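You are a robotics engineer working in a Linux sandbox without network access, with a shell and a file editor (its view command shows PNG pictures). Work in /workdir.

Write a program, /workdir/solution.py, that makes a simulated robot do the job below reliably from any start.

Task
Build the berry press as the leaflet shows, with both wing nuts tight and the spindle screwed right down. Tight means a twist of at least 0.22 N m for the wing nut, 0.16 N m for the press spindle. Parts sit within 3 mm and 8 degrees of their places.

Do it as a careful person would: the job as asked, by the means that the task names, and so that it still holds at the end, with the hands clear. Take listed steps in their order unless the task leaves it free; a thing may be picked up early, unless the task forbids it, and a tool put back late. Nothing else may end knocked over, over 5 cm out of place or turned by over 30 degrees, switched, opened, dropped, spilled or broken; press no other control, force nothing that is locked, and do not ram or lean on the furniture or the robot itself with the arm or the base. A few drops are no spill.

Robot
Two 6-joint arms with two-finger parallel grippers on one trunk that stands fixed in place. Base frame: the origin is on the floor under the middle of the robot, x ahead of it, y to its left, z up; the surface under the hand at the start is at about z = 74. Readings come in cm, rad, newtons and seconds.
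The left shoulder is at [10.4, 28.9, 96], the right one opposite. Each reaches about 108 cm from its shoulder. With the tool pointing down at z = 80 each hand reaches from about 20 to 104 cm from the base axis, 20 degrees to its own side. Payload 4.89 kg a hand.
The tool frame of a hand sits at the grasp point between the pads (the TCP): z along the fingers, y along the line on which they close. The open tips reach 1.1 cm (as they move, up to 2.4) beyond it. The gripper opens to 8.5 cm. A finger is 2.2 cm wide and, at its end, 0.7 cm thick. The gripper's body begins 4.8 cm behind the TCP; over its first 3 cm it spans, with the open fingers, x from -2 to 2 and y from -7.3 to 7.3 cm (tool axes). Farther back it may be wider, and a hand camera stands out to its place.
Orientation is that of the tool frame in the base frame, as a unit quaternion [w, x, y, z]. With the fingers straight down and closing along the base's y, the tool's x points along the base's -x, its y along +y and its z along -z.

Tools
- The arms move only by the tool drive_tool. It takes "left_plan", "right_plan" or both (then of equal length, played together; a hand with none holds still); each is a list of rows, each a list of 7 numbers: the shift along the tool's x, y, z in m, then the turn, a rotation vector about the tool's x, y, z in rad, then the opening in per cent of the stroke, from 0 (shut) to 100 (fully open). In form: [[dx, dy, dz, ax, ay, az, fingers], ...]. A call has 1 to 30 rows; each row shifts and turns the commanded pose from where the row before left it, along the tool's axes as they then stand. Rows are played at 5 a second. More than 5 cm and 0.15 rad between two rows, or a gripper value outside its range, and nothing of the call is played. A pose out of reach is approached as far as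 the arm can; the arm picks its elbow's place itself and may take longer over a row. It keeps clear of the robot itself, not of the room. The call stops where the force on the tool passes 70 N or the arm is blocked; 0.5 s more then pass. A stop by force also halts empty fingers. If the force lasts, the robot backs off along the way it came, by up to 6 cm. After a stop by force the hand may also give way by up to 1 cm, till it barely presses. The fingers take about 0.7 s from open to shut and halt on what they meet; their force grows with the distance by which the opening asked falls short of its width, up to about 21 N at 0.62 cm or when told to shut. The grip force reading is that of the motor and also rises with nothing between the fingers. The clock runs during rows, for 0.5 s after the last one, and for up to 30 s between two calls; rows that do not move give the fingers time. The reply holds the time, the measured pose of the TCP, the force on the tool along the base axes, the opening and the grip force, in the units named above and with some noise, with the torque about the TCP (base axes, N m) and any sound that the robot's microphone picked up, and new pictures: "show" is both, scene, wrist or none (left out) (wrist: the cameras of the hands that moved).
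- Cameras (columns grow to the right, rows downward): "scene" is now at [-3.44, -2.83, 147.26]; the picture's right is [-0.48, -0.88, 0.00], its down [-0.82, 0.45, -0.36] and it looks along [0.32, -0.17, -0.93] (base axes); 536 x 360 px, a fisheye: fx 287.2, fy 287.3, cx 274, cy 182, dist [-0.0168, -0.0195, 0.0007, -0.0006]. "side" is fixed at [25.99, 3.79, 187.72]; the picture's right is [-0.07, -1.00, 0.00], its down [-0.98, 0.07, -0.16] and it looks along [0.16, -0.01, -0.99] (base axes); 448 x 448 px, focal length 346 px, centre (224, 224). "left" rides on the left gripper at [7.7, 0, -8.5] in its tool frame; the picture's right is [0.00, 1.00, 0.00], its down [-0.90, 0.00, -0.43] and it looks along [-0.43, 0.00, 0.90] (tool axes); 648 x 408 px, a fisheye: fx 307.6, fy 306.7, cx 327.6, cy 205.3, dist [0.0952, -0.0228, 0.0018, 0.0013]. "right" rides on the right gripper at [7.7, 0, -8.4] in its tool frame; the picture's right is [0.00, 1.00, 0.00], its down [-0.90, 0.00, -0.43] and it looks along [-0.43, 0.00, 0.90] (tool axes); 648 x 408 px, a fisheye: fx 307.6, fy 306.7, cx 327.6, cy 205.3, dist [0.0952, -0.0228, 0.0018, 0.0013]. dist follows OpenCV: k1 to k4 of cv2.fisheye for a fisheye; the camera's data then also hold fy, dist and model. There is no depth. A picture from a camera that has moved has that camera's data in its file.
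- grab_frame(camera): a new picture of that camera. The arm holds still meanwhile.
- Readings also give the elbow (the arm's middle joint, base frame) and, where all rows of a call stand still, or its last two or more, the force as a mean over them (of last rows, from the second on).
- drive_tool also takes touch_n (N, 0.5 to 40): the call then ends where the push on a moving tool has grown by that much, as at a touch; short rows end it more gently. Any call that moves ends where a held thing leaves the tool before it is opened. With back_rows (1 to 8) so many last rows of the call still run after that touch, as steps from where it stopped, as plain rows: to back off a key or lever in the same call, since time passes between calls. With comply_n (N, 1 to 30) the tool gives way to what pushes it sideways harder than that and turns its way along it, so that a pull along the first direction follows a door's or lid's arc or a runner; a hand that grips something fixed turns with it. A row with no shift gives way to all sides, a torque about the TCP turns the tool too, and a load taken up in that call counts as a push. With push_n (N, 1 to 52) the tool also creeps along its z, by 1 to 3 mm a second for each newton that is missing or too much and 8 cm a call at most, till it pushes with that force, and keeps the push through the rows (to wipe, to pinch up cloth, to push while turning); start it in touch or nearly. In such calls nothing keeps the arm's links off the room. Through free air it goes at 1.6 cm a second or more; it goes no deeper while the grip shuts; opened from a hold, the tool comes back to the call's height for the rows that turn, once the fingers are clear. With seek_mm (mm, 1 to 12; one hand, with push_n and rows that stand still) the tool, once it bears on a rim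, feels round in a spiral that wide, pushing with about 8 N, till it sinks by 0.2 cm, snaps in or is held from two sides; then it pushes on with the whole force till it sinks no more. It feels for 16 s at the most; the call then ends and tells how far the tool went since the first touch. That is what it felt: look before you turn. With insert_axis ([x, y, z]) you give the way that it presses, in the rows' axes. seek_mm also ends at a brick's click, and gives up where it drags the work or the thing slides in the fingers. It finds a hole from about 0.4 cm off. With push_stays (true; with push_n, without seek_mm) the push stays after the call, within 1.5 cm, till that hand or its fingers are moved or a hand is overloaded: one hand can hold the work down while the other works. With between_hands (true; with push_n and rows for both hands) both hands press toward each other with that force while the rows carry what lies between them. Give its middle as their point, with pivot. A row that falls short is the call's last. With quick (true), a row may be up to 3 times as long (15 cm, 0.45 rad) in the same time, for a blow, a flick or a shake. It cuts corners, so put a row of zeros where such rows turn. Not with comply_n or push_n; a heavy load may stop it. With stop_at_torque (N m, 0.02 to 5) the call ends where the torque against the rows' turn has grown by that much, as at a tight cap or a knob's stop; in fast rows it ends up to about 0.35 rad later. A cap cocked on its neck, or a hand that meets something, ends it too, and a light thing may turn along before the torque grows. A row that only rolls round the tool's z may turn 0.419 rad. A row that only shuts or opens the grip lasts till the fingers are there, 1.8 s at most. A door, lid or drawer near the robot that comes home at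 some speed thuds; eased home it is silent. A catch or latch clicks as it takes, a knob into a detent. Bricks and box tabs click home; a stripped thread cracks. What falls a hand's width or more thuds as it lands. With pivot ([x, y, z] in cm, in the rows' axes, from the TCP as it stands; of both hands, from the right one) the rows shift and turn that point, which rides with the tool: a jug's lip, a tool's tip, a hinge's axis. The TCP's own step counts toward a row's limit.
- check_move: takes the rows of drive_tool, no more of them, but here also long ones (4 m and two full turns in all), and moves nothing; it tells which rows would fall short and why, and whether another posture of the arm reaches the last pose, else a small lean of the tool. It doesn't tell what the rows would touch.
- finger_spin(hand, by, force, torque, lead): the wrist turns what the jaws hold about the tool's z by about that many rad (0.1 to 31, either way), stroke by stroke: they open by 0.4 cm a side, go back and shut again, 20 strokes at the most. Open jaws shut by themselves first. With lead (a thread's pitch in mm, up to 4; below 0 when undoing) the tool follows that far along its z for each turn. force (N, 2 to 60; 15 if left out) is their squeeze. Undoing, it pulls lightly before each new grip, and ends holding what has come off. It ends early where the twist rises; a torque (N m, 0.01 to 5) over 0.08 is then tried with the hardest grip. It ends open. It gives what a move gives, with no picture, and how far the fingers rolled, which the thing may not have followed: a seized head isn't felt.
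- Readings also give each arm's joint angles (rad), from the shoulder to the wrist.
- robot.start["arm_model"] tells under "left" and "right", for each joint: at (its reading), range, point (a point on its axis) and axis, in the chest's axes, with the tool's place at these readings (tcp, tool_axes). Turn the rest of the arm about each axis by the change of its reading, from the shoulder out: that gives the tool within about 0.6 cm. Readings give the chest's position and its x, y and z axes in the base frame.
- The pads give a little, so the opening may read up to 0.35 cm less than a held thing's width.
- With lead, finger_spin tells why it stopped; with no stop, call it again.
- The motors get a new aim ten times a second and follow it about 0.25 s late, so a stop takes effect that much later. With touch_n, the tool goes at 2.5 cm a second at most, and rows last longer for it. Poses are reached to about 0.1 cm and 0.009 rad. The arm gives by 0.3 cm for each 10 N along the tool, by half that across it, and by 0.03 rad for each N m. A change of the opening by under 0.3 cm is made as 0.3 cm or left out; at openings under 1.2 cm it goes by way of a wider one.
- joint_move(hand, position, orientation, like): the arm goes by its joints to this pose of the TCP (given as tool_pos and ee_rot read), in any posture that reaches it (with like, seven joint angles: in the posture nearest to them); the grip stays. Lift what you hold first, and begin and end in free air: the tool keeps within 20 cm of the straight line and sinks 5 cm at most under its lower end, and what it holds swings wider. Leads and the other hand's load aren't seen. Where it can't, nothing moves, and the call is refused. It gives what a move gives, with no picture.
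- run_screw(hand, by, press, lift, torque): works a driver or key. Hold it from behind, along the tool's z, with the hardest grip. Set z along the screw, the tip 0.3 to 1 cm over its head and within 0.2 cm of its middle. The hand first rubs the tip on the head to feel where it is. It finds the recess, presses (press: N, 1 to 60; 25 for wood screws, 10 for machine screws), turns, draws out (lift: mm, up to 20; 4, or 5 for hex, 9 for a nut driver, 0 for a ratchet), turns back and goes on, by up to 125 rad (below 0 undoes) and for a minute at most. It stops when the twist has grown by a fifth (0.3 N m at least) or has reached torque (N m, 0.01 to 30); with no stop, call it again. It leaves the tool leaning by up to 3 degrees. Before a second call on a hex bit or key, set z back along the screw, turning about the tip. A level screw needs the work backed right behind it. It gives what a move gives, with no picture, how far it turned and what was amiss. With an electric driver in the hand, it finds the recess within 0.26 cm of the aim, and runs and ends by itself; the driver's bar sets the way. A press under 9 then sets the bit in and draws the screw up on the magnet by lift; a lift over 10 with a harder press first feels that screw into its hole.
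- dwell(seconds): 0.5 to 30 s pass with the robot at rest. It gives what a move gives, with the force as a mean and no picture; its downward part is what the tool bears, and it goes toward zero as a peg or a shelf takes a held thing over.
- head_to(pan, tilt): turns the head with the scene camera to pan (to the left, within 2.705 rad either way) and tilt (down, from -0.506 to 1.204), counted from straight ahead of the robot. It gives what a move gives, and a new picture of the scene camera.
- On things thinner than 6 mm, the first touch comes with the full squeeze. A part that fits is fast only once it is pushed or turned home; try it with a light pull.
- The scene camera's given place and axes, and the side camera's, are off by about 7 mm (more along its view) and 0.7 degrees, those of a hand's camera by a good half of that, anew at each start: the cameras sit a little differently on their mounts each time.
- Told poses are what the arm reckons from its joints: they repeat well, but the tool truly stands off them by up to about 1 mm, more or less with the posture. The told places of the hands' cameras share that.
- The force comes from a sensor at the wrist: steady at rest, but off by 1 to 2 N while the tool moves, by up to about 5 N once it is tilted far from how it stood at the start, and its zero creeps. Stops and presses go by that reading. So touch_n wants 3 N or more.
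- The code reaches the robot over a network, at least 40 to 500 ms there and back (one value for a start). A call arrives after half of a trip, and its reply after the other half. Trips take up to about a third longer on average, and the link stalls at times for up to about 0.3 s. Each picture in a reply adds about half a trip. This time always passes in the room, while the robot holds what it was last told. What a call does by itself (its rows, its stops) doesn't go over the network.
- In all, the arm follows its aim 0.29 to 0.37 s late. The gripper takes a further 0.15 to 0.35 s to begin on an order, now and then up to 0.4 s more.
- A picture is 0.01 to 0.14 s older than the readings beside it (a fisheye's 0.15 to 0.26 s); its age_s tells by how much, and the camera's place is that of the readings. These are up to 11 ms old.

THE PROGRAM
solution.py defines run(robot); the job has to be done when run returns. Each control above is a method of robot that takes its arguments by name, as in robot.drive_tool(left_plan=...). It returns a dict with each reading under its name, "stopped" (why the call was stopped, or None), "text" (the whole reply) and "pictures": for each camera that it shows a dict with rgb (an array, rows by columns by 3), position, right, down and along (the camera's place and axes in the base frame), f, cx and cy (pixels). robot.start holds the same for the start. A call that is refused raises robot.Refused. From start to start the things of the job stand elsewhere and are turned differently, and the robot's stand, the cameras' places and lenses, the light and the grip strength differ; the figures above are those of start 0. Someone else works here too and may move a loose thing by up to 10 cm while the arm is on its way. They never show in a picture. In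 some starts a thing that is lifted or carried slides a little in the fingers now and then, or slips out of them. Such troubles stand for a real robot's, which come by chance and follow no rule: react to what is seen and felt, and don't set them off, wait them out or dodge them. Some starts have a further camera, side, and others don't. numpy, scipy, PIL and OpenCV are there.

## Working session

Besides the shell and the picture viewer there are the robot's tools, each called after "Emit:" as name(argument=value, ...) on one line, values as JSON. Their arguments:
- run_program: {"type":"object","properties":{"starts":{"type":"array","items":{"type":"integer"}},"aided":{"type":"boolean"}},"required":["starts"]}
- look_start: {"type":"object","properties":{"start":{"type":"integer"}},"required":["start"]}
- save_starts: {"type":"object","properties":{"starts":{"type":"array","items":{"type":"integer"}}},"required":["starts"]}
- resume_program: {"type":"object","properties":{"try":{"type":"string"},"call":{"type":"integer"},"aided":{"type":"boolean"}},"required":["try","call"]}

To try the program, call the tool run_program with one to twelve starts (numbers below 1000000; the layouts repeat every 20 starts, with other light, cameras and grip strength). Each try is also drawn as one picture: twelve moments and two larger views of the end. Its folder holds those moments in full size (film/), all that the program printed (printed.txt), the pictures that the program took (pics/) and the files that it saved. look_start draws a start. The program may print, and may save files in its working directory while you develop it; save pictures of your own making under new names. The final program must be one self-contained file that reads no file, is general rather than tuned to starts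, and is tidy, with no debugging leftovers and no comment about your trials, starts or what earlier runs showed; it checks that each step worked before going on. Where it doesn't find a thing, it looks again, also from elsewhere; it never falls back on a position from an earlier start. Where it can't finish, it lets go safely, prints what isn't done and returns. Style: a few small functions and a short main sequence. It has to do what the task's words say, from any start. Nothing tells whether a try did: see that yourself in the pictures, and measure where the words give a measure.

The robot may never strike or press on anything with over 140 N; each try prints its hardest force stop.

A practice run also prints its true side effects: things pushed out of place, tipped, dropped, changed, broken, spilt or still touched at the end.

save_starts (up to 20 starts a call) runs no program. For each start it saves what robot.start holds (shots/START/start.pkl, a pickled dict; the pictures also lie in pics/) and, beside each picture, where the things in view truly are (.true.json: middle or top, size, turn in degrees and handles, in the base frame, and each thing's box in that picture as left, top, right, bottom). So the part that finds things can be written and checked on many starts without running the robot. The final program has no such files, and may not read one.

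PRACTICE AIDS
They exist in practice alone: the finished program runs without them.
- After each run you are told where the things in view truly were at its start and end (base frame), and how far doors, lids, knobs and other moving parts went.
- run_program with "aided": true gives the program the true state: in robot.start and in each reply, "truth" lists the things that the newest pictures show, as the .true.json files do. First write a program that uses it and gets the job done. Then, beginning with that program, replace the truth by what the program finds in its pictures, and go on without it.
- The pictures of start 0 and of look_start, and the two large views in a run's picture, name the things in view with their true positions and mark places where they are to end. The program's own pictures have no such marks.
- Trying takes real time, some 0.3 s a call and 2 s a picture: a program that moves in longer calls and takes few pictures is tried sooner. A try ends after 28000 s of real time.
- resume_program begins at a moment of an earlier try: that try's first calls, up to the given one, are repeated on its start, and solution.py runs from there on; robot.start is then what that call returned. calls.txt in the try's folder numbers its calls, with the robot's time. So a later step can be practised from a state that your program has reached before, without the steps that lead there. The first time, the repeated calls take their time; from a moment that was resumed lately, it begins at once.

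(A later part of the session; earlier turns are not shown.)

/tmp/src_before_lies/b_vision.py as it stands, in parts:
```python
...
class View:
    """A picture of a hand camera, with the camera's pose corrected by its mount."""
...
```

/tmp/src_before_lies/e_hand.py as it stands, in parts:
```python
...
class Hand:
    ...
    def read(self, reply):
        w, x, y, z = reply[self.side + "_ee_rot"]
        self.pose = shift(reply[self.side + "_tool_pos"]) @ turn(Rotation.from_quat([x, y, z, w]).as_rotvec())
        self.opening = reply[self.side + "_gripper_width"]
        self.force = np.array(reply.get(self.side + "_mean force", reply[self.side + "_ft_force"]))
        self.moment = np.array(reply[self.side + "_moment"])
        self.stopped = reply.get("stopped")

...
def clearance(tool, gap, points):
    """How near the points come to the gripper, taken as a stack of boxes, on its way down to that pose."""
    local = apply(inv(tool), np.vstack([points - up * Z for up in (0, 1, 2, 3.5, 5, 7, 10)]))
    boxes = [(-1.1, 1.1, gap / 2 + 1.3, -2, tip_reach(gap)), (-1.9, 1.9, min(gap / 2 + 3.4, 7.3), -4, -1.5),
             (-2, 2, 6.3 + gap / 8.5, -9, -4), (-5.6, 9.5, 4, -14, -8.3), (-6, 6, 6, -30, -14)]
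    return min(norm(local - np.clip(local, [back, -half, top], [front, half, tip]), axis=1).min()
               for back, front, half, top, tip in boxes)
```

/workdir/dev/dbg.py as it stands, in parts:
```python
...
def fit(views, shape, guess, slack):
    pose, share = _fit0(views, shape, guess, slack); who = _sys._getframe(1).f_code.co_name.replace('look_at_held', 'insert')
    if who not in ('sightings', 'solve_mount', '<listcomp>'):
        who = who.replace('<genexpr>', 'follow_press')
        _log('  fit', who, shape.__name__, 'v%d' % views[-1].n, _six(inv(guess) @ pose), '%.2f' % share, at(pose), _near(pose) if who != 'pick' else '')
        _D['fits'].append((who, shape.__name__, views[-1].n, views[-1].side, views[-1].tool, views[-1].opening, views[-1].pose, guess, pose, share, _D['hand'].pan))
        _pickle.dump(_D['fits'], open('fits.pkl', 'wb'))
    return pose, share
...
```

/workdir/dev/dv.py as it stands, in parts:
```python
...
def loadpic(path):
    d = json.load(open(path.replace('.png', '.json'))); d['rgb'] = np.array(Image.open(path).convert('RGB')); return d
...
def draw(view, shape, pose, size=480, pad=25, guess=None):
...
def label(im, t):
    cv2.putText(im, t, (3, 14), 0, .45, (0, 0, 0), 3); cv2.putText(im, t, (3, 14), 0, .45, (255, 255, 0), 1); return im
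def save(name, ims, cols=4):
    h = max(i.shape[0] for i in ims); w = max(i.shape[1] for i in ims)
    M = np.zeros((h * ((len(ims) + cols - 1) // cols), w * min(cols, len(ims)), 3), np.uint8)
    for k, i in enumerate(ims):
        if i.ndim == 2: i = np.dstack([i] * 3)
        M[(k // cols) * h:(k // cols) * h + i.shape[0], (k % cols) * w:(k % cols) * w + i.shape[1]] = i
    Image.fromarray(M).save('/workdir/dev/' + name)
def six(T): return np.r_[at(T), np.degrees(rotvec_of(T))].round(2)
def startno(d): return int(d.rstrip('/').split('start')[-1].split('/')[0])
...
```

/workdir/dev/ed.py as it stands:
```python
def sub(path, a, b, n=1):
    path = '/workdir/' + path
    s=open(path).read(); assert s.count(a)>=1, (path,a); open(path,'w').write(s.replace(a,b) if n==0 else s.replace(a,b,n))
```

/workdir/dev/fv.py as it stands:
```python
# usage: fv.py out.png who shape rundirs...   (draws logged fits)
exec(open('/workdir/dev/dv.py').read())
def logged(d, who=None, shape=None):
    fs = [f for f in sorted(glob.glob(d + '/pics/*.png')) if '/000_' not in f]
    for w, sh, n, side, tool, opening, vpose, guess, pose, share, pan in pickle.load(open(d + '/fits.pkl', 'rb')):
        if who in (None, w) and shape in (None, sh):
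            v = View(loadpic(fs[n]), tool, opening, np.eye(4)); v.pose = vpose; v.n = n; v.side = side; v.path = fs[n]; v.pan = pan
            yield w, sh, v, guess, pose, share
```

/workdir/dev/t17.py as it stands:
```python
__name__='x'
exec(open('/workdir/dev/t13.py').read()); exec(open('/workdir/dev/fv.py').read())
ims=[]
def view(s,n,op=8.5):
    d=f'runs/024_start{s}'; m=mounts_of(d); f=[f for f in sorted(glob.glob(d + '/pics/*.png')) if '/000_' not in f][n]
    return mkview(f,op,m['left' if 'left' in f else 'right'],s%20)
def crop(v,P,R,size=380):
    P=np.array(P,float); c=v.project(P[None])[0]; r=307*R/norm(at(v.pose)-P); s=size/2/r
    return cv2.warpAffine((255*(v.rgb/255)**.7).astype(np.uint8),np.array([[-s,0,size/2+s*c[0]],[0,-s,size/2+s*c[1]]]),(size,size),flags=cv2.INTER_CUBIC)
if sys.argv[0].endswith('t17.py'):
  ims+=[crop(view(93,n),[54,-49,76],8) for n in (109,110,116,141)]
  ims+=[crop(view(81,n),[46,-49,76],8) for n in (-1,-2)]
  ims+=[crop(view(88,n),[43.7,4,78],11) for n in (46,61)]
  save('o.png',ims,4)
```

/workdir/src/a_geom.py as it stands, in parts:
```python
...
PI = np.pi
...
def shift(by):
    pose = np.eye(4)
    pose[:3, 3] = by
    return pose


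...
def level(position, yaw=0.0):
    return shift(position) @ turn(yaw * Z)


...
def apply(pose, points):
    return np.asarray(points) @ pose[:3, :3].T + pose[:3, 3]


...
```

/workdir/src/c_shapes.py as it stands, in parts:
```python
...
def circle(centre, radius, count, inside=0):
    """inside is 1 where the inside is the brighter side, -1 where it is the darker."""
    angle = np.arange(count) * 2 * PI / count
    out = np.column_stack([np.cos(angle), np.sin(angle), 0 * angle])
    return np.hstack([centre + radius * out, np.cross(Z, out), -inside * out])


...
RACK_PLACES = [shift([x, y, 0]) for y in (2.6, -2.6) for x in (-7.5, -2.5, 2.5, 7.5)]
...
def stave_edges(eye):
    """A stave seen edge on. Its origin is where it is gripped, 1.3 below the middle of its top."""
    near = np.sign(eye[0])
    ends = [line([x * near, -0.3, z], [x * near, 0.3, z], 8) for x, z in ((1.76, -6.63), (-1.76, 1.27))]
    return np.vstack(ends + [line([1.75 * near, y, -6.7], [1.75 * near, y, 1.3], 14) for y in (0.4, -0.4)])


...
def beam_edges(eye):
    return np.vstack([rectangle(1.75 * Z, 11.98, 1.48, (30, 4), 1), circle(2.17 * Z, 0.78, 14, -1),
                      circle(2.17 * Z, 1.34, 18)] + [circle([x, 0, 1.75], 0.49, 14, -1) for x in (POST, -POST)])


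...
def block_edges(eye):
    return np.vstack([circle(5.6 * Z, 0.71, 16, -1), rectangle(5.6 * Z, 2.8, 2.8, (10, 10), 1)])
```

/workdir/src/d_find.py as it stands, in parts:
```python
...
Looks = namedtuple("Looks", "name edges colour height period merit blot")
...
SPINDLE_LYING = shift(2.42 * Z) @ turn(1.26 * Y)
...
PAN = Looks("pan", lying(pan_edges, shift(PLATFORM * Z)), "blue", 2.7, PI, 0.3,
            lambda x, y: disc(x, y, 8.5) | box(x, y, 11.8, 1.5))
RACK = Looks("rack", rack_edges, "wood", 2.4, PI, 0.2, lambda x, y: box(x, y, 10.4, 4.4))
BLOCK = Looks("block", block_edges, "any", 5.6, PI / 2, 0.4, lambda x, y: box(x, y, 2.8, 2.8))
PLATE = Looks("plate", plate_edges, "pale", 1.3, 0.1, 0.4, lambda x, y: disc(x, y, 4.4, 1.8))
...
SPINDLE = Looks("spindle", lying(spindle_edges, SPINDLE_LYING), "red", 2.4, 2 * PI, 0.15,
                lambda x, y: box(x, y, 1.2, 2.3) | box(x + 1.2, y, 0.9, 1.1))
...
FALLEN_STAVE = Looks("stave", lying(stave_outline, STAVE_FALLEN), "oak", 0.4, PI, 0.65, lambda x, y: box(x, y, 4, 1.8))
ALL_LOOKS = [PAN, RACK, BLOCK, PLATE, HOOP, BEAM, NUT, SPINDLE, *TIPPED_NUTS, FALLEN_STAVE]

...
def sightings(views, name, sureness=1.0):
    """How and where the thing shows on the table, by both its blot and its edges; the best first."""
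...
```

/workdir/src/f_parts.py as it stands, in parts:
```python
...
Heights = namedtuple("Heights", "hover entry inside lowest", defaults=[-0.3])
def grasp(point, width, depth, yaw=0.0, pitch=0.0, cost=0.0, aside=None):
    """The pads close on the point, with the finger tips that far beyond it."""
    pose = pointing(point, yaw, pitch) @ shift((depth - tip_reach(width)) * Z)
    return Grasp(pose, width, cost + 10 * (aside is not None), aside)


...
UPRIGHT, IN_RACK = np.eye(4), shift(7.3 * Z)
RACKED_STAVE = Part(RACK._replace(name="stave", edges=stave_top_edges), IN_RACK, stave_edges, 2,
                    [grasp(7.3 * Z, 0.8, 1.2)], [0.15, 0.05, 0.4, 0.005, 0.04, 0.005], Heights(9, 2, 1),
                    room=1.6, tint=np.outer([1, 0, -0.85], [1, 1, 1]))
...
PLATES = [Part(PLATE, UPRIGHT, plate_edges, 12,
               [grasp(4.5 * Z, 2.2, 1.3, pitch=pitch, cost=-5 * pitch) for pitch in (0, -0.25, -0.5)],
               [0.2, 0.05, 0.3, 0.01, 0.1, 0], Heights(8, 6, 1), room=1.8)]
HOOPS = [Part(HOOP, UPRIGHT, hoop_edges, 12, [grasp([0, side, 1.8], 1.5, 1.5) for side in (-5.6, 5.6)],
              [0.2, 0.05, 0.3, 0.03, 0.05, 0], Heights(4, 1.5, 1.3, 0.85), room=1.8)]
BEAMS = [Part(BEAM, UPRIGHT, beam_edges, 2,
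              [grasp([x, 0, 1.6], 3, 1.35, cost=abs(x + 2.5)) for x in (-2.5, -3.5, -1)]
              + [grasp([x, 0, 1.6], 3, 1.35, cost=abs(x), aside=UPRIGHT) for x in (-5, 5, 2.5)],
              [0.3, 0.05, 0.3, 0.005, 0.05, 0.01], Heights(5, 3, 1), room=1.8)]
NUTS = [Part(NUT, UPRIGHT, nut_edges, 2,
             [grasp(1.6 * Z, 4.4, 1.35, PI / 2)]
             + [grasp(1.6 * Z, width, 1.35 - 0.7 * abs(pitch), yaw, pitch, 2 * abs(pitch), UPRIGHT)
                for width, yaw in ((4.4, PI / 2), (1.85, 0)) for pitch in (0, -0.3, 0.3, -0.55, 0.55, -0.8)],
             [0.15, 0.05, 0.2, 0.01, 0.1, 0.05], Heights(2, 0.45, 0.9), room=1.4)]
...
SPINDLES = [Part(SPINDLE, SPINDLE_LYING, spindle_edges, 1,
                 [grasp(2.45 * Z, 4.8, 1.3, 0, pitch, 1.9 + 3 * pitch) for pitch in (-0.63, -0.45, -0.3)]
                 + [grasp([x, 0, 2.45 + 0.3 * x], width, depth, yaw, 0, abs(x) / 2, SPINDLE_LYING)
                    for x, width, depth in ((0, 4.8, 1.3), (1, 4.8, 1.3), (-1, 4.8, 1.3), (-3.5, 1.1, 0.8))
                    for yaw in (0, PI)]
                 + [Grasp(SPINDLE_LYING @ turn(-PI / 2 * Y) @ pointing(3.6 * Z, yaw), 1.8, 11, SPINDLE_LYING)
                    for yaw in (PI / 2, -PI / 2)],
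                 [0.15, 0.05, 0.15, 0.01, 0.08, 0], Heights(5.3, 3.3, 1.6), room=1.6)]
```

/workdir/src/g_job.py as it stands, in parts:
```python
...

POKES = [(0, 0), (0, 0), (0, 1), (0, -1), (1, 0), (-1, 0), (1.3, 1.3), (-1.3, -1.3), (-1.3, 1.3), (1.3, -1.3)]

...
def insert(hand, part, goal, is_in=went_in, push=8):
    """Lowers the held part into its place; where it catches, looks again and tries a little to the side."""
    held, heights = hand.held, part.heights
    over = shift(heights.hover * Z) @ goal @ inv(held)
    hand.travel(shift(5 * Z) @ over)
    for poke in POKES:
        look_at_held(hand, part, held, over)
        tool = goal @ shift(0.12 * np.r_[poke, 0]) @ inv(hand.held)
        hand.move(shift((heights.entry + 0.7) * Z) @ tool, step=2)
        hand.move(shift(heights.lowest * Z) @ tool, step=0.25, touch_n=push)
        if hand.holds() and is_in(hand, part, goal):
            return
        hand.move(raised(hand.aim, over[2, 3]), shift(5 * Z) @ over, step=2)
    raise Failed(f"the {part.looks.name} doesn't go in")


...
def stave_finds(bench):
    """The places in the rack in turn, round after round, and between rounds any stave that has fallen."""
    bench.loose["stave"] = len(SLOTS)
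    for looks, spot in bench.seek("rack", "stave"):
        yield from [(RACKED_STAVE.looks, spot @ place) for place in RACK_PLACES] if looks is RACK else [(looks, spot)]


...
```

View /workdir/dev/o.png

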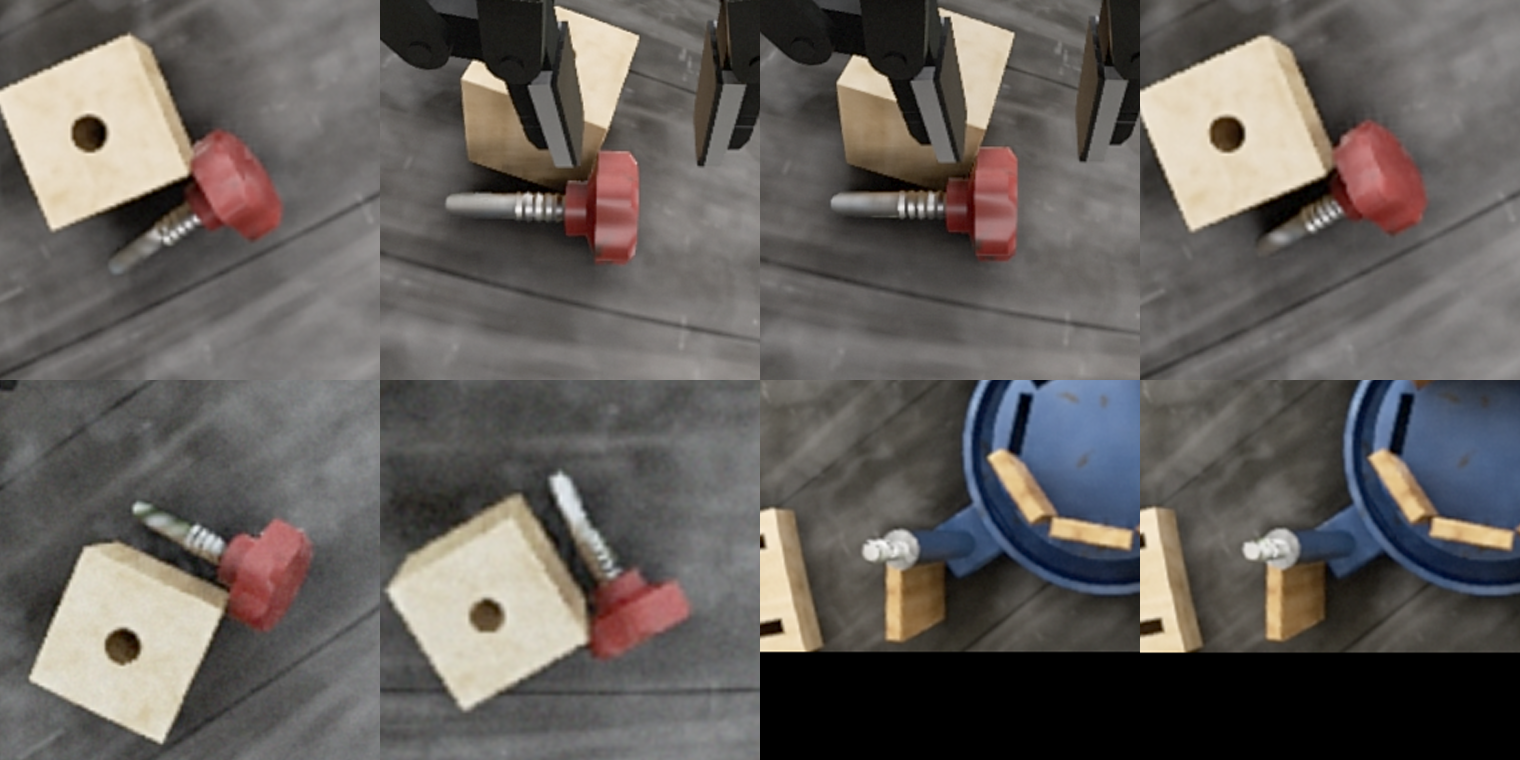

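```bash
cd /workdir && sed -n '545,548p' runs/024_start93/calls.txt | cut -c1-200; grep "sightings.* \(block\|spindle\)" runs/024_start81/log.txt | tail -5 | cut -c1-90; grep "screw_down\|check_seat nut" runs/024_start81/log.txt | cut -c1-60; cat > dev/t19.py <<'E'
exec(open('/workdir/dev/t17.py').read())
ims=[]
for s,ns,g in ((93,(109,110,115,141),(53.3,-50.7,-82)),(81,(-1,-2),(44,-51.5,-145))):
  for n in ns:
    v=view(s,n,3.4 if n==110 else 8.5); F=sightings([v],'spindle',.2) if n!=110 else F
    p,share=fit([v],SPINDLE.edges,F[0][1],[.3,.3,.03,0,0,.1]); B=sightings([v],'block')
    print(s,n,six(F[0][1]),six(p),share,[six(b[1]) for b in B[:1]])
    ims.append(label(draw(v,SPINDLE.edges,p,380,20),'%d %d %.2f'%(s,n,share)))
save('o.png',ims,3)
E
python dev/t19.py
```

```text
545 977.9 s drive_tool
546 979.3 s drive_tool
547 980.6 s drive_tool
548 983.1 s drive_tool
1222.8 sightings #614 spindle v131 [[7.0, 44.0, -51.7, -150.0]]
1230.4 sightings #618 spindle v132 [[7.0, 44.0, -51.5, -151.3]]
1250.2 sightings #628 block v136 [[2.0, 45.1, -45.8, 31.4], [2.0, 84.2, 6.8, 1.1], [2.0, 5
1250.2 sightings #628 spindle v136 [[7.0, 43.9, -51.5, -151.0]]
1257.4 sightings #632 spindle v137 [[7.0, 43.9, -51.6, -150.3]]
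 761.3 screw_down #399 
 764.5   fit check_seat nut_edges v91 [-0.03 -0.02  0.2   0.
1113.5 screw_down #555 
1116.0   fit check_seat nut_edges v110 [-0.03  0.04  0.17 -1
93 109 [ 53.31 -50.69  73.9    0.     0.   -81.97] [ 53.31 -50.69  73.89   0.     0.   -81.87] 0.48695652173913045 [array([ 57.8 , -47.01,  73.89,   0.  ,   0.  ,  -3.92])]
93 110 [ 53.31 -50.69  73.9    0.     0.   -81.97] [ 53.45 -50.91  73.91   0.     0.   -84.8 ] 0.4878048780487805 []
93 115 [ 53.56 -50.75  73.94   0.     0.   -83.82] [ 53.56 -50.75  73.94   0.     0.   -83.81] 0.5565217391304348 [array([ 57.83, -46.99,  73.9 ,   0.  ,   0.  ,  -4.  ])]
93 141 [ 53.56 -51.13  73.82   0.     0.   -84.16] [ 53.56 -51.13  73.81   0.     0.   -84.31] 0.4782608695652174 [array([ 57.8 , -47.01,  73.88,   0.  ,   0.  ,  -4.14])]
81 -1 [  43.93  -51.6    73.9    -0.     -0.   -150.28] [  43.93  -51.6    73.89   -0.     -0.   -150.3 ] 0.6271186440677966 [array([ 45.05, -45.82,  74.04,   0.  ,   0.  ,  31.57])]
81 -2 [  43.91  -51.51   73.92   -0.     -0.   -150.86] [  43.9   -51.5    73.91   -0.     -0.   -151.03] 0.5511811023622047 [array([ 45.09, -45.83,  73.98,   0.  ,   0.  ,  31.43])]
```

View /workdir/dev/o.png

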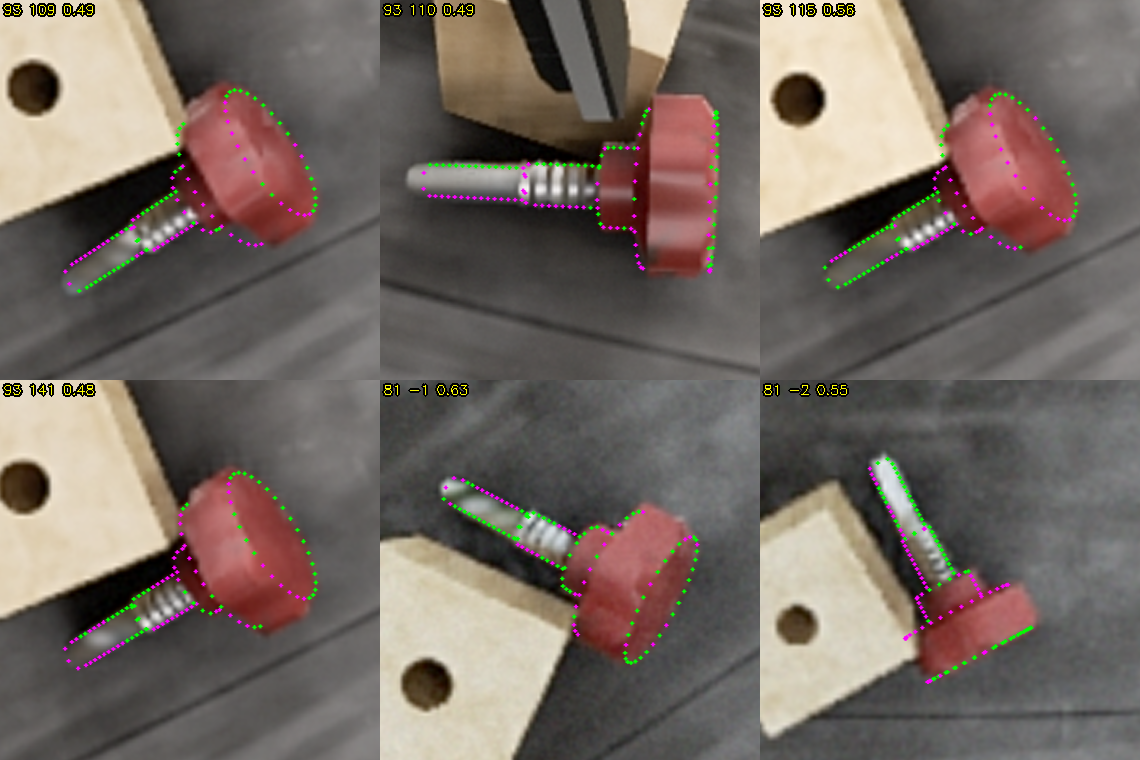

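```bash
cd /workdir && cat > dev/t19.py <<'E'
exec(open('/workdir/dev/dv.py').read())
R=np.radians
cases=[(level([53.45,-50.85,74],R(-83)),level([57.8,-47,74],R(-4))),(level([43.92,-51.55,74],R(-150.6)),level([45.07,-45.82,74],R(31.5)))]
bp=block_edges(Z)[:,:3]
def room(c,g): return clearance(c[0]@g.pose,g.width+1.6,apply(c[1],bp))
for x in (0,.6,1,1.3):
  for depth in (.6,1):
    print(x,depth,*['%.1f: %.2f %.2f |'%(p,*[room(c,grasp([x,0,2.45+.3*x],4.8,depth,0,p)) for c in cases]) for p in (0,-.3,-.6,-.9)])
# random touching configurations
rng=np.random.default_rng(0); sp=apply(SPINDLE_LYING,np.vstack([circle(z*Z,r,24)[:,:3] for z,r in ((.9,2.3),(0,2.3),(-.8,2.3),(-1.8,1),(-3,.5),(-4,.5),(-5,.4),(-6,.4),(-7,.4))]))
C=[]
while len(C)<150:
    b=level([*rng.uniform(-12,9,2),0],rng.uniform(0,PI/2)); q=abs(apply(inv(b),sp)[:,:2]).max(1).min()-2.8
    if 0<q<.6: C.append((np.eye(4),b))
G={}
for x,w,d in ((0,4.8,1.3),(1,4.8,.7),(-1,4.8,.7),(-3.5,1.1,.8),(-5.5,.85,.5)):
  for p in (0,-.4,.4,-.8):
    G[x,p]=grasp([x,0,2.45+.3*x],w,d,0,p)
M=np.array([[room(c,g)>.3 for g in G.values()] for c in C]); left=np.ones(len(C),bool)
for _ in range(7):
    k=M[left].sum(0).argmax(); left&=~M[:,k]; print(list(G)[k],left.sum())
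E
python dev/t19.py
```

```text
0 0.6 0.0: 0.00 0.00 | -0.3: 0.00 0.22 | -0.6: 0.00 0.39 | -0.9: 0.11 0.43 |
0 1 0.0: 0.00 0.00 | -0.3: 0.00 0.00 | -0.6: 0.00 0.21 | -0.9: 0.00 0.36 |
0.6 0.6 0.0: 0.00 0.02 | -0.3: 0.23 0.73 | -0.6: 0.35 0.78 | -0.9: 0.34 0.78 |
0.6 1 0.0: 0.00 0.00 | -0.3: 0.00 0.44 | -0.6: 0.35 0.69 | -0.9: 0.34 0.66 |
1 0.6 0.0: 0.14 0.15 | -0.3: 0.58 1.07 | -0.6: 0.61 1.05 | -0.9: 0.63 1.14 |
1 1 0.0: 0.00 0.04 | -0.3: 0.20 0.84 | -0.6: 0.61 1.04 | -0.9: 0.49 0.91 |
1.3 0.6 0.0: 0.23 0.41 | -0.3: 0.81 1.33 | -0.6: 0.82 1.31 | -0.9: 0.91 1.43 |
1.3 1 0.0: 0.00 0.33 | -0.3: 0.45 1.15 | -0.6: 0.81 1.24 | -0.9: 0.67 1.15 |
(-3.5, 0) 77
(1, -0.8) 36
(-5.5, 0.4) 12
(0, 0) 12
(0, 0) 12
(0, 0) 12
(0, 0) 12
```

```bash
cd /workdir && python - <<'E'
exec(open('dev/ed.py').read())
s=open('src/f_parts.py').read()
a=s.index("                 + [grasp([x, 0, 2.45 + 0.3 * x]"); b=s.index("                 [0.15, 0.05, 0.15, 0.01, 0.08, 0], Heights(5.3")
s=s[:a]+'''                 + [grasp([x, 0, 2.45 + 0.3 * x], width, depth, yaw, np.cos(yaw) * pitch, abs(x), SPINDLE_LYING)
                    for x, width, depth, pitch in ((0, 4.8, 1.3, 0), (1, 4.8, 0.6, -0.3), (1, 4.8, 0.9, -0.6),
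                                                   (-3.5, 1.1, 0.8, 0)) for yaw in (0, PI)],
'''+s[b:]
open('src/f_parts.py','w').write(s)
sub('src/d_find.py','''BLOCK = Looks(''','''EMPTY_RACK = RACK._replace(colour="any", merit=0.5)
BLOCK = Looks(''')
sub('src/d_find.py','[PAN, RACK, BLOCK','[PAN, RACK, EMPTY_RACK, BLOCK')
sub('src/g_job.py','''        yield from [(RACKED_STAVE.looks, spot @ place) for place in RACK_PLACES] if looks is RACK else [(looks, spot)]
''','''        if looks is FALLEN_STAVE:
            yield looks, spot
        else:
            yield from ((RACKED_STAVE.looks, spot @ place) for place in RACK_PLACES)
''')
E
for s in 80 82; do grep "fit insert stave\|went_in.*stave\|check_seat stave" runs/024_start$s/log.txt | sed -n '1,18p' | cut -c8-120 | sed 's/  */ /g; s/stave_edges//'; echo; done; grep "fit insert beam\|went_in.*beam\|check_seat beam" runs/024_start93/log.txt | cut -c8-120 | sed 's/  */ /g'
```

```text
 fit insert  v28 [ 0.04 -0.02 0.02 0.08 2.3 0.02] 0.95 [46.3 4.27 91.09] 
went_in #76 stave True [-0.02 -0.02 0.12 0.03 0.28 0.08] F [-0.2 -2.6 0.4]
 fit check_seat  v29 [ 0.03 0.01 0. 0.57 -1.07 -0.19] 0.77 [46.23 4.29 82.08] 
 fit insert  v33 [ 0.05 -0.03 0.01 0.3 1.85 0.03] 0.97 [47.34 -6.1 91.16] 
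went_in #94 stave False [ 0.01 -0.02 1.96 0.02 -0.17 0.07] F [ 0.2 -2. 0.3]
 fit insert  v35 [ 0.02 -0. 0.03 0.27 1.79 -0. ] 0.98 [47.28 -6.06 91.09] 
went_in #100 stave False [ 0.03 -0. 1.99 0.21 -0.24 0.1 ] F [-0.3 -1.6 -0.4]
 fit insert  v37 [ 0.04 -0.01 0.02 0.31 1.79 0. ] 0.97 [47.3 -6.05 91.09] 
went_in #106 stave False [-0. 0.19 2.07 -0.19 0.37 0.09] F [-0.3 -2.1 0.6]
 fit insert  v39 [ 0.02 0.01 0.04 0.38 1.74 -0.02] 0.97 [47.28 -6.16 91.14] 
went_in #112 stave False [-0.04 -0.15 2.12 0. -0.02 -0.01] F [-0.3 -2.2 0.1]
 fit insert  v41 [-0.01 -0. -0.01 0.23 1.49 -0.02] 0.94 [47.23 -6.09 91.12] 
went_in #118 stave False [ 0.1 -0.01 1.98 -0.14 -0.16 -0.01] F [ 0.2 -1.9 0.4]
 fit insert  v43 [ 0.01 -0.01 0.03 0.32 1.69 -0.01] 0.95 [47.3 -6.09 91.12] 
went_in #124 stave True [-0.08 0.04 0.11 -0.07 -0.32 -0. ] F [ 0.2 -1.6 0.6]
 fit check_seat  v44 [-0.03 0.04 -0.02 0.31 -0.57 0.09] 0.75 [47.22 -6.06 82.07] 
 fit insert  v48 [ 0.1 -0.04 -0.14 0.07 0.54 0.02] 0.95 [42.84 2.48 90.95] 
went_in #142 stave True [ 0.01 -0.05 -0.04 0.11 -0.03 -0.03] F [-0.3 -0.8 1.2]

 fit insert  v28 [ 0.01 -0.01 0. 0.44 0.51 0.01] 0.99 [47.33 3.86 91.12] 
went_in #76 stave False [ 0.01 0.02 2.04 -0.14 -0.4 0.05] F [ 0.5 -1. -0.4]
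 fit insert  v30 [ 0.03 -0.01 0.01 0.44 0.75 0.01] 0.95 [47.44 3.71 91.14] 
went_in #82 stave True [-0.04 -0.03 0.07 0.1 0.33 0. ] F [ 0.2 -1.4 -1. ]
 fit check_seat  v31 [-0. 0.03 0.03 0.25 -0.08 -0.32] 0.55 [47.35 3.83 82.14] 
 fit insert  v35 [ 0.02 -0.08 -0.03 0.16 1.31 0.12] 0.95 [46.67 -6.72 91.05] 
went_in #100 stave False [ 0. -0.02 2.01 0.09 -0.23 -0.19] F [ 0.4 -1. 0.4]
 fit insert  v37 [ 0.01 -0.1 0.01 0.05 0.99 0.13] 0.92 [46.69 -6.65 91.07] 
went_in #106 stave False [ 0.01 -0. 2.1 -0.15 0.06 0.26] F [ 0.4 -1. 0.1]
 fit insert  v39 [-0.02 -0.11 -0.03 0.14 0.8 0.16] 0.94 [46.65 -6.69 91.11] 
went_in #112 stave False [ 0. 0.1 2.07 0.04 0.35 -0.15] F [ 0. -1.2 -0.7]
 fit insert  v41 [ 0. -0.09 -0.03 0.07 0.72 0.12] 0.94 [46.7 -6.72 91.05] 
went_in #118 stave False [ 0.04 -0.1 2.08 -0.02 -0.21 0.28] F [ 0.6 -0.6 -0.4]
 fit insert  v43 [ 0.02 -0.07 -0.02 0.01 0.88 0.11] 0.92 [46.72 -6.74 91.07] 
went_in #124 stave False [ 0.1 -0.04 2.06 -0.07 -0.3 -0.2 ] F [ 0.6 -1.4 -0.5]
 fit insert  v45 [-0.01 -0.08 -0.04 0.03 0.89 0.12] 0.93 [46.71 -6.65 91.06] 
went_in #130 stave True [-0.11 -0.04 0.1 0.04 0.19 0.31] F [ 0.6 -1. -0.5]
 fit check_seat  v46 [-0.02 -0.04 -0. -0.05 -0.86 0.63] 0.84 [46.65 -6.64 82.11] 

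 fit insert beam_edges v84 [-0.12 -0.08 -0.09 -0.03 1.76 0.12] 0.52 [56.68 -6.39 90.98] 
went_in #276 beam False [ 0.05 -0.03 3.21 -0.15 -0.54 -0.06] F [-0.9 0.1 1. ]
 fit insert beam_edges v86 [-0.18 -0.1 -0.05 -0.02 1.72 -0.02] 0.54 [56.59 -6.36 91. ] 
went_in #282 beam False [-0.15 0.03 3.26 0.28 0.12 0.26] F [-2.5 0.4 -0.1]
 fit insert beam_edges v88 [-0.08 -0.08 -0.2 0.09 1.2 0.01] 0.56 [56.79 -6.43 90.91] 
went_in #288 beam False [ 0.05 0.09 3.18 0.05 -0.3 -0.05] F [-0.1 0. -0.3]
 fit insert beam_edges v90 [-0.07 -0.08 -0.18 0.07 1.1 -0.03] 0.60 [56.74 -6.39 90.88] 
went_in #294 beam False [ 0.05 -0.08 3.19 0.02 -0.39 -0.09] F [-0.3 -0.2 1. ]
 fit insert beam_edges v92 [-0.23 -0.1 -0.02 0.04 0.78 -0.01] 0.34 [56.5 -6.41 91. ] 
went_in #300 beam False [ 0.12 -0.07 3.49 0.08 -0.13 -0.07] F [-0.8 0.1 3.5]
 fit insert beam_edges v94 [ 0.09 -0.06 -0.61 0.16 0.93 0.27] 0.58 [56.84 -6.38 90.42] 
went_in #306 beam True [-0.02 0.06 0.03 0.21 -0.21 0.21] F [-0.7 -0.3 1.2]
 fit check_seat beam_edges v95 [-0.06 -0.01 0.18 -0.16 -1.72 -0.29] 0.65 [56.73 -6.34 86.27] 
```

```bash
cd /workdir && cat > dev/pk.py <<'E'
import glob,sys,re
from collections import defaultdict,Counter
S=defaultdict(Counter); W=defaultdict(list)
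for d in sorted(sum((glob.glob(f'/workdir/runs/{r}_*') for r in sys.argv[1:]),[])):
    n=0;k=0
    for l in open(d+'/log.txt'):
        if ' pick #' in l: n=0
        if 'went_in' in l or 'thread_caught' in l:
            nm='nut' if 'thread' in l else l.split()[3]
            if 'True' in l:
                if nm=='stave': nm+=str(k); k+=1
                S[nm][n]+=1
                if n>=3: W[nm].append(d.split('start')[1])
            n+=1
for k,v in sorted(S.items()): print(k,sorted(v.items()),*W[k])
E
python dev/pk.py 022 024; python dev/pk.py 017 019 | grep -v stave
```

```text
beam [(0, 14), (1, 1), (5, 1)] 93
hoop [(0, 19)]
nut [(0, 25), (1, 1), (3, 1)] 66
plate [(0, 19)]
spindle [(0, 9), (2, 1)]
stave0 [(0, 19), (1, 1)]
stave1 [(0, 13), (1, 4), (2, 1), (5, 2)] 80 82
stave2 [(0, 18), (1, 2)]
stave3 [(0, 19), (1, 1)]
stave4 [(0, 20)]
stave5 [(0, 19), (1, 1)]
stave6 [(0, 18), (1, 1), (4, 1)] 62
stave7 [(0, 18), (1, 1)]
wing [(0, 7), (4, 1)] 63
beam [(0, 15)]
hoop [(0, 14), (1, 1), (2, 1)]
nut [(0, 25), (1, 1), (2, 1), (3, 1)] 59
plate [(0, 17)]
spindle [(0, 12)]
wing [(0, 3), (10, 1)] 53
```

```bash
cd /workdir && cat > dev/t19.py <<'E'
exec(open('/workdir/dev/fv.py').read())
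ims=[]
for d,sh,n in (('024_start80','stave_edges',33),('024_start82','stave_edges',35),('024_start82','stave_edges',46),('024_start93','beam_edges',84),('024_start93','beam_edges',92),('024_start93','beam_edges',94)):
    w,_,v,g,p,share=[l for l in logged('runs/'+d,None,sh) if l[2].n==n][0]
    ims.append(label(draw(v,globals()[sh],p,500,25),'%s %d %.2f'%(d[-2:],n,share)))
save('o.png',ims,3)
E
python dev/t19.py
```

```text
(no output)
```

View /workdir/dev/o.png

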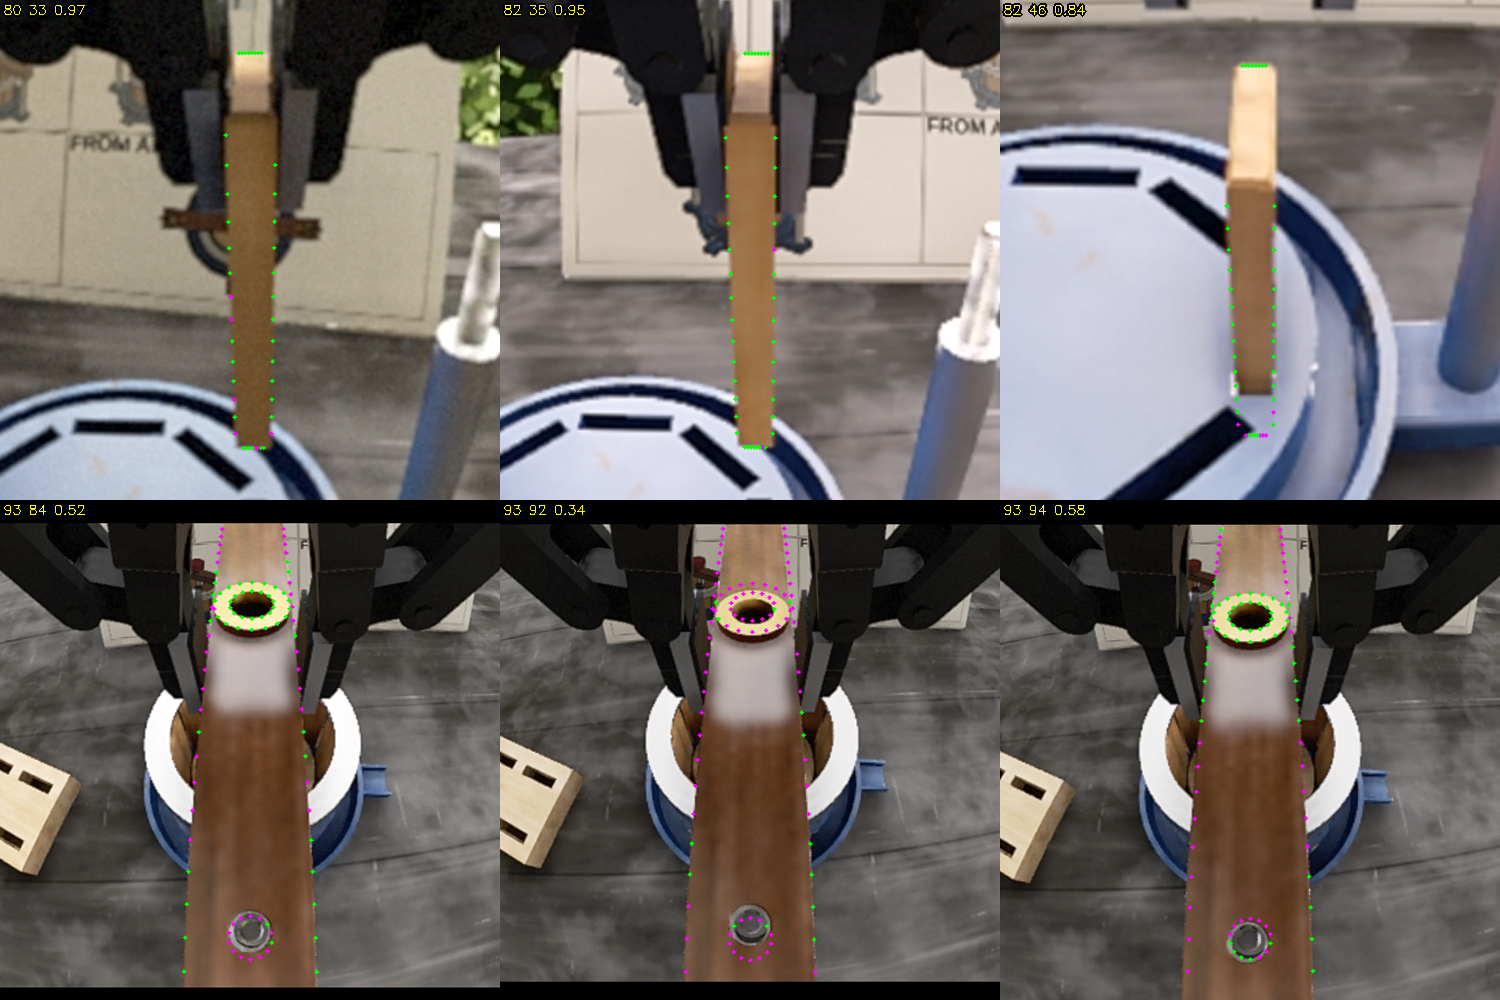

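```bash
cd /workdir && cat > dev/t19.py <<'E'
import glob,re,numpy as np
from collections import defaultdict
np.set_printoptions(precision=2,suppress=True,linewidth=200)
S=defaultdict(list)
def vec(l): return np.array(re.search(r'\[(.*?)\]',l)[1].split(),float)
for d in sorted(glob.glob('runs/022_*')+glob.glob('runs/024_*')):
    k=0
    for l in open(d+'/log.txt'):
        if 'fit insert stave' in l: f=vec(l)
        if 'went_in' in l and 'stave True' in l:
            S[min(k,2)].append([f[0],f[2],f[4],f[0]-6.63*np.radians(f[4]),vec(l)[2]]); k+=1
for k,v in S.items():
    v=np.array(v); v=v[abs(v[:,1])<.35]; print(k,len(v),'x z pitch xbottom seated',np.median(v,0),v.std(0))
print(np.array(S[1]).T)
E
python dev/t19.py
```

```text
0 20 x z pitch xbottom seated [ 0.02  0.03  0.82 -0.07  0.08] [0.07 0.05 0.96 0.12 0.03]
1 17 x z pitch xbottom seated [ 0.01  0.01  0.8  -0.09  0.1 ] [0.07 0.12 1.02 0.12 0.03]
2 109 x z pitch xbottom seated [ 0.09 -0.08  0.38  0.04  0.  ] [0.13 0.08 0.54 0.1  0.1 ]
[[ 0.01  0.03  0.01 -0.09 -0.02  0.02 -0.07 -0.06  0.01 -0.09 -0.01 -0.02  0.1   0.15 -0.03 -0.1   0.1   0.03  0.12  0.06]
 [ 0.04  0.03 -0.22  0.01 -0.49 -0.03 -0.21  0.04  0.03 -0.02 -0.04  0.01 -0.05  0.18 -0.45 -0.48  0.03  0.13 -0.32  0.06]
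 [ 0.32  1.85  0.8  -0.84 -1.08  1.37 -0.16  0.71  1.69  0.04  0.89  0.08 -0.47  1.74 -0.83 -1.29  1.7   1.4  -1.82  1.54]
 [-0.03 -0.18 -0.08  0.01  0.1  -0.14 -0.05 -0.14 -0.19 -0.09 -0.11 -0.03  0.15 -0.05  0.07  0.05 -0.1  -0.13  0.33 -0.12]
 [ 0.13  0.13  0.05  0.05  0.05  0.09  0.14  0.07  0.11  0.05  0.1   0.1   0.08  0.15  0.04  0.01  0.11  0.11  0.13  0.1 ]]
```

```bash
cd /workdir && python - <<'E'
exec(open('dev/ed.py').read())
sub('src/c_shapes.py','(-1.76, 1.27))','(-1.76, 1.35))')
sub('src/c_shapes.py','0.49, 14, -1) for x','0.49, 14) for x')
sub('src/g_job.py','''POKES = [(0, 0), (0, 0), (0, 1), (0, -1), (1, 0), (-1, 0), (1.3, 1.3), (-1.3, -1.3), (-1.3, 1.3), (1.3, -1.3)]''','''POKES = [shift(0.085 * np.sqrt(k) * np.array([np.cos(2.4 * k), np.sin(2.4 * k), 0])) for k in range(18)]''')
sub('src/g_job.py','goal @ shift(0.12 * np.r_[poke, 0]) @ inv','goal @ poke @ inv')
E
cat > dev/t20.py <<'E'
exec(open('/workdir/dev/fv.py').read())
PARTS={'stave_edges':RACKED_STAVE,'plate_edges':PLATES[0],'hoop_edges':HOOPS[0],'beam_edges':BEAMS[0],'nut_edges':NUTS[0],'spindle_edges':SPINDLES[0]}
def job(d):
    fs = [f for f in sorted(glob.glob(d + '/pics/*.png')) if '/000_' not in f]; out=[]
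    for w,sh,v,g,p,share in logged(d,'insert'):
        if sh not in PARTS: continue
        part=PARTS[sh]; u=View(loadpic(fs[v.n-1]),v.tool,v.opening,np.eye(4)); u.pose=v.pose
        for x in (u,v): x.smooth=np.maximum(x.smooth@part.tint,0)+.004
        R=[fit([u,v],part.edges,shift(-s*Z)@g,part.slack) for s in (0,.3,.6)]
        out.append((startno(d),v.n,sh,[(six(inv(g)@q),s) for q,s in R]))
    return out
from multiprocessing import Pool
R=sum(Pool(2).map(job,sorted(glob.glob('runs/019_*')+glob.glob('runs/02[24]_*'))),[]); pickle.dump(R,open('/tmp/r.pkl','wb'))
from collections import Counter
print(Counter(r[2] for r in R))
for s,n,sh,F in sorted(R,key=lambda r:r[2]):
    k=np.argmax([f[1]-.02*i for i,f in enumerate(F)])
    if norm(F[k][0][:3]-F[0][0][:3])>.15 or F[k][1]<.4: print(s,n,sh[:5],*['%s %.2f'%(F[i][0][[0,2,4]],F[i][1]) for i in (0,k)])
E
time python dev/t20.py
```

```text
Counter({'stave_edges': 298, 'nut_edges': 82, 'beam_edges': 32, 'hoop_edges': 31, 'plate_edges': 29, 'spindle_edges': 21})
66 112 beam_ [-0.19  0.19 -0.58] 0.68 [ 0.04  0.02 -1.34] 0.74
73 106 beam_ [ 0.09  0.23 -0.46] 0.37 [ 0.09  0.23 -0.46] 0.37
83 84 beam_ [-0.11  0.22 -0.22] 0.63 [ 0.1   0.07 -0.86] 0.69
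93 88 beam_ [-0.12 -0.16  1.23] 0.58 [ 0.02 -0.27  0.88] 0.64
53 88 nut_e [0.39 0.02 8.13] 0.22 [-0.04 -0.59 -0.6 ] 0.30
53 90 nut_e [ 0.04 -0.41 -3.68] 0.29 [ 0.04 -0.41 -3.68] 0.29
53 92 nut_e [-0.09 -0.19  2.88] 0.34 [-0.09 -0.19  2.88] 0.34
53 94 nut_e [ 0.45 -0.11  0.78] 0.24 [-0.01 -0.57 -0.01] 0.33
53 96 nut_e [-0.09 -0.04  7.68] 0.28 [ 0.01 -0.51  1.52] 0.31
53 98 nut_e [ 0.04 -0.51 -3.94] 0.28 [ 0.03 -0.49 -1.63] 0.31
53 100 nut_e [0.26 0.05 6.6 ] 0.21 [-0.04 -0.52  0.13] 0.31
53 102 nut_e [ 0.09 -0.26  0.38] 0.23 [ 0.09 -0.26  0.38] 0.23
82 128 spind [-0.12  0.05  0.5 ] 0.49 [ 0.37 -0.06 -0.12] 0.51
51 42 stave [ 0.15 -0.4   3.44] 0.58 [ 0.16 -1.29  0.77] 0.70
51 44 stave [ 0.14 -0.38  3.44] 0.56 [ 0.15 -1.24  0.83] 0.70
51 46 stave [ 0.2  -0.46  3.77] 0.59 [ 0.14 -1.24  0.7 ] 0.68
51 48 stave [ 0.19 -0.46  3.72] 0.59 [ 0.11 -1.19  0.65] 0.72
51 50 stave [ 0.23 -0.5   4.13] 0.57 [ 0.09 -1.19  0.68] 0.70
53 48 stave [ 0.13 -0.21  0.61] 0.89 [ 0.01 -0.77 -2.47] 0.92
54 36 stave [ 0.1  -0.16  0.26] 0.83 [ 0.05 -0.8  -2.45] 0.89
57 36 stave [0.21 0.55 3.42] 0.67 [ 0.13 -0.22 -0.11] 0.95
57 40 stave [ 0.01 -0.12 -0.89] 0.30 [ 0.11 -0.2  -0.15] 0.92
59 54 stave [ 0.17 -0.19  0.16] 0.89 [ 0.11 -0.87 -2.57] 0.97
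61 40 stave [ 0.01 -0.17  0.53] 0.80 [ 0.01 -0.57 -0.77] 0.86
62 62 stave [ 0.05 -0.11  0.39] 0.93 [ 0.02 -0.82 -2.23] 1.00
62 64 stave [ 0.08 -0.09  0.5 ] 0.95 [ 0.02 -0.77 -2.2 ] 1.00
62 68 stave [ 0.07 -0.09  1.24] 0.97 [ 0.01 -0.79 -1.55] 1.00
69 38 stave [ 0.07 -0.18  0.79] 0.64 [ 0.08 -0.72  0.39] 0.74
82 72 stave [-0.13 -0.16 -0.65] 0.92 [-0.14 -0.64 -2.36] 0.98
85 52 stave [ 0.12 -0.03 -0.18] 0.78 [ 0.04 -0.71 -3.38] 0.88
85 57 stave [ 0.16 -0.1   0.31] 0.92 [ 0.1  -0.84 -3.  ] 0.98
85 67 stave [ 0.17 -0.12  0.89] 0.81 [ 0.13 -0.31 -0.23] 0.84
86 57 stave [-0.09  0.05 -1.2 ] 0.83 [-0.09 -0.77 -3.87] 0.92
real	2m6.044s
user	4m8.110s
sys	0m1.884s
```

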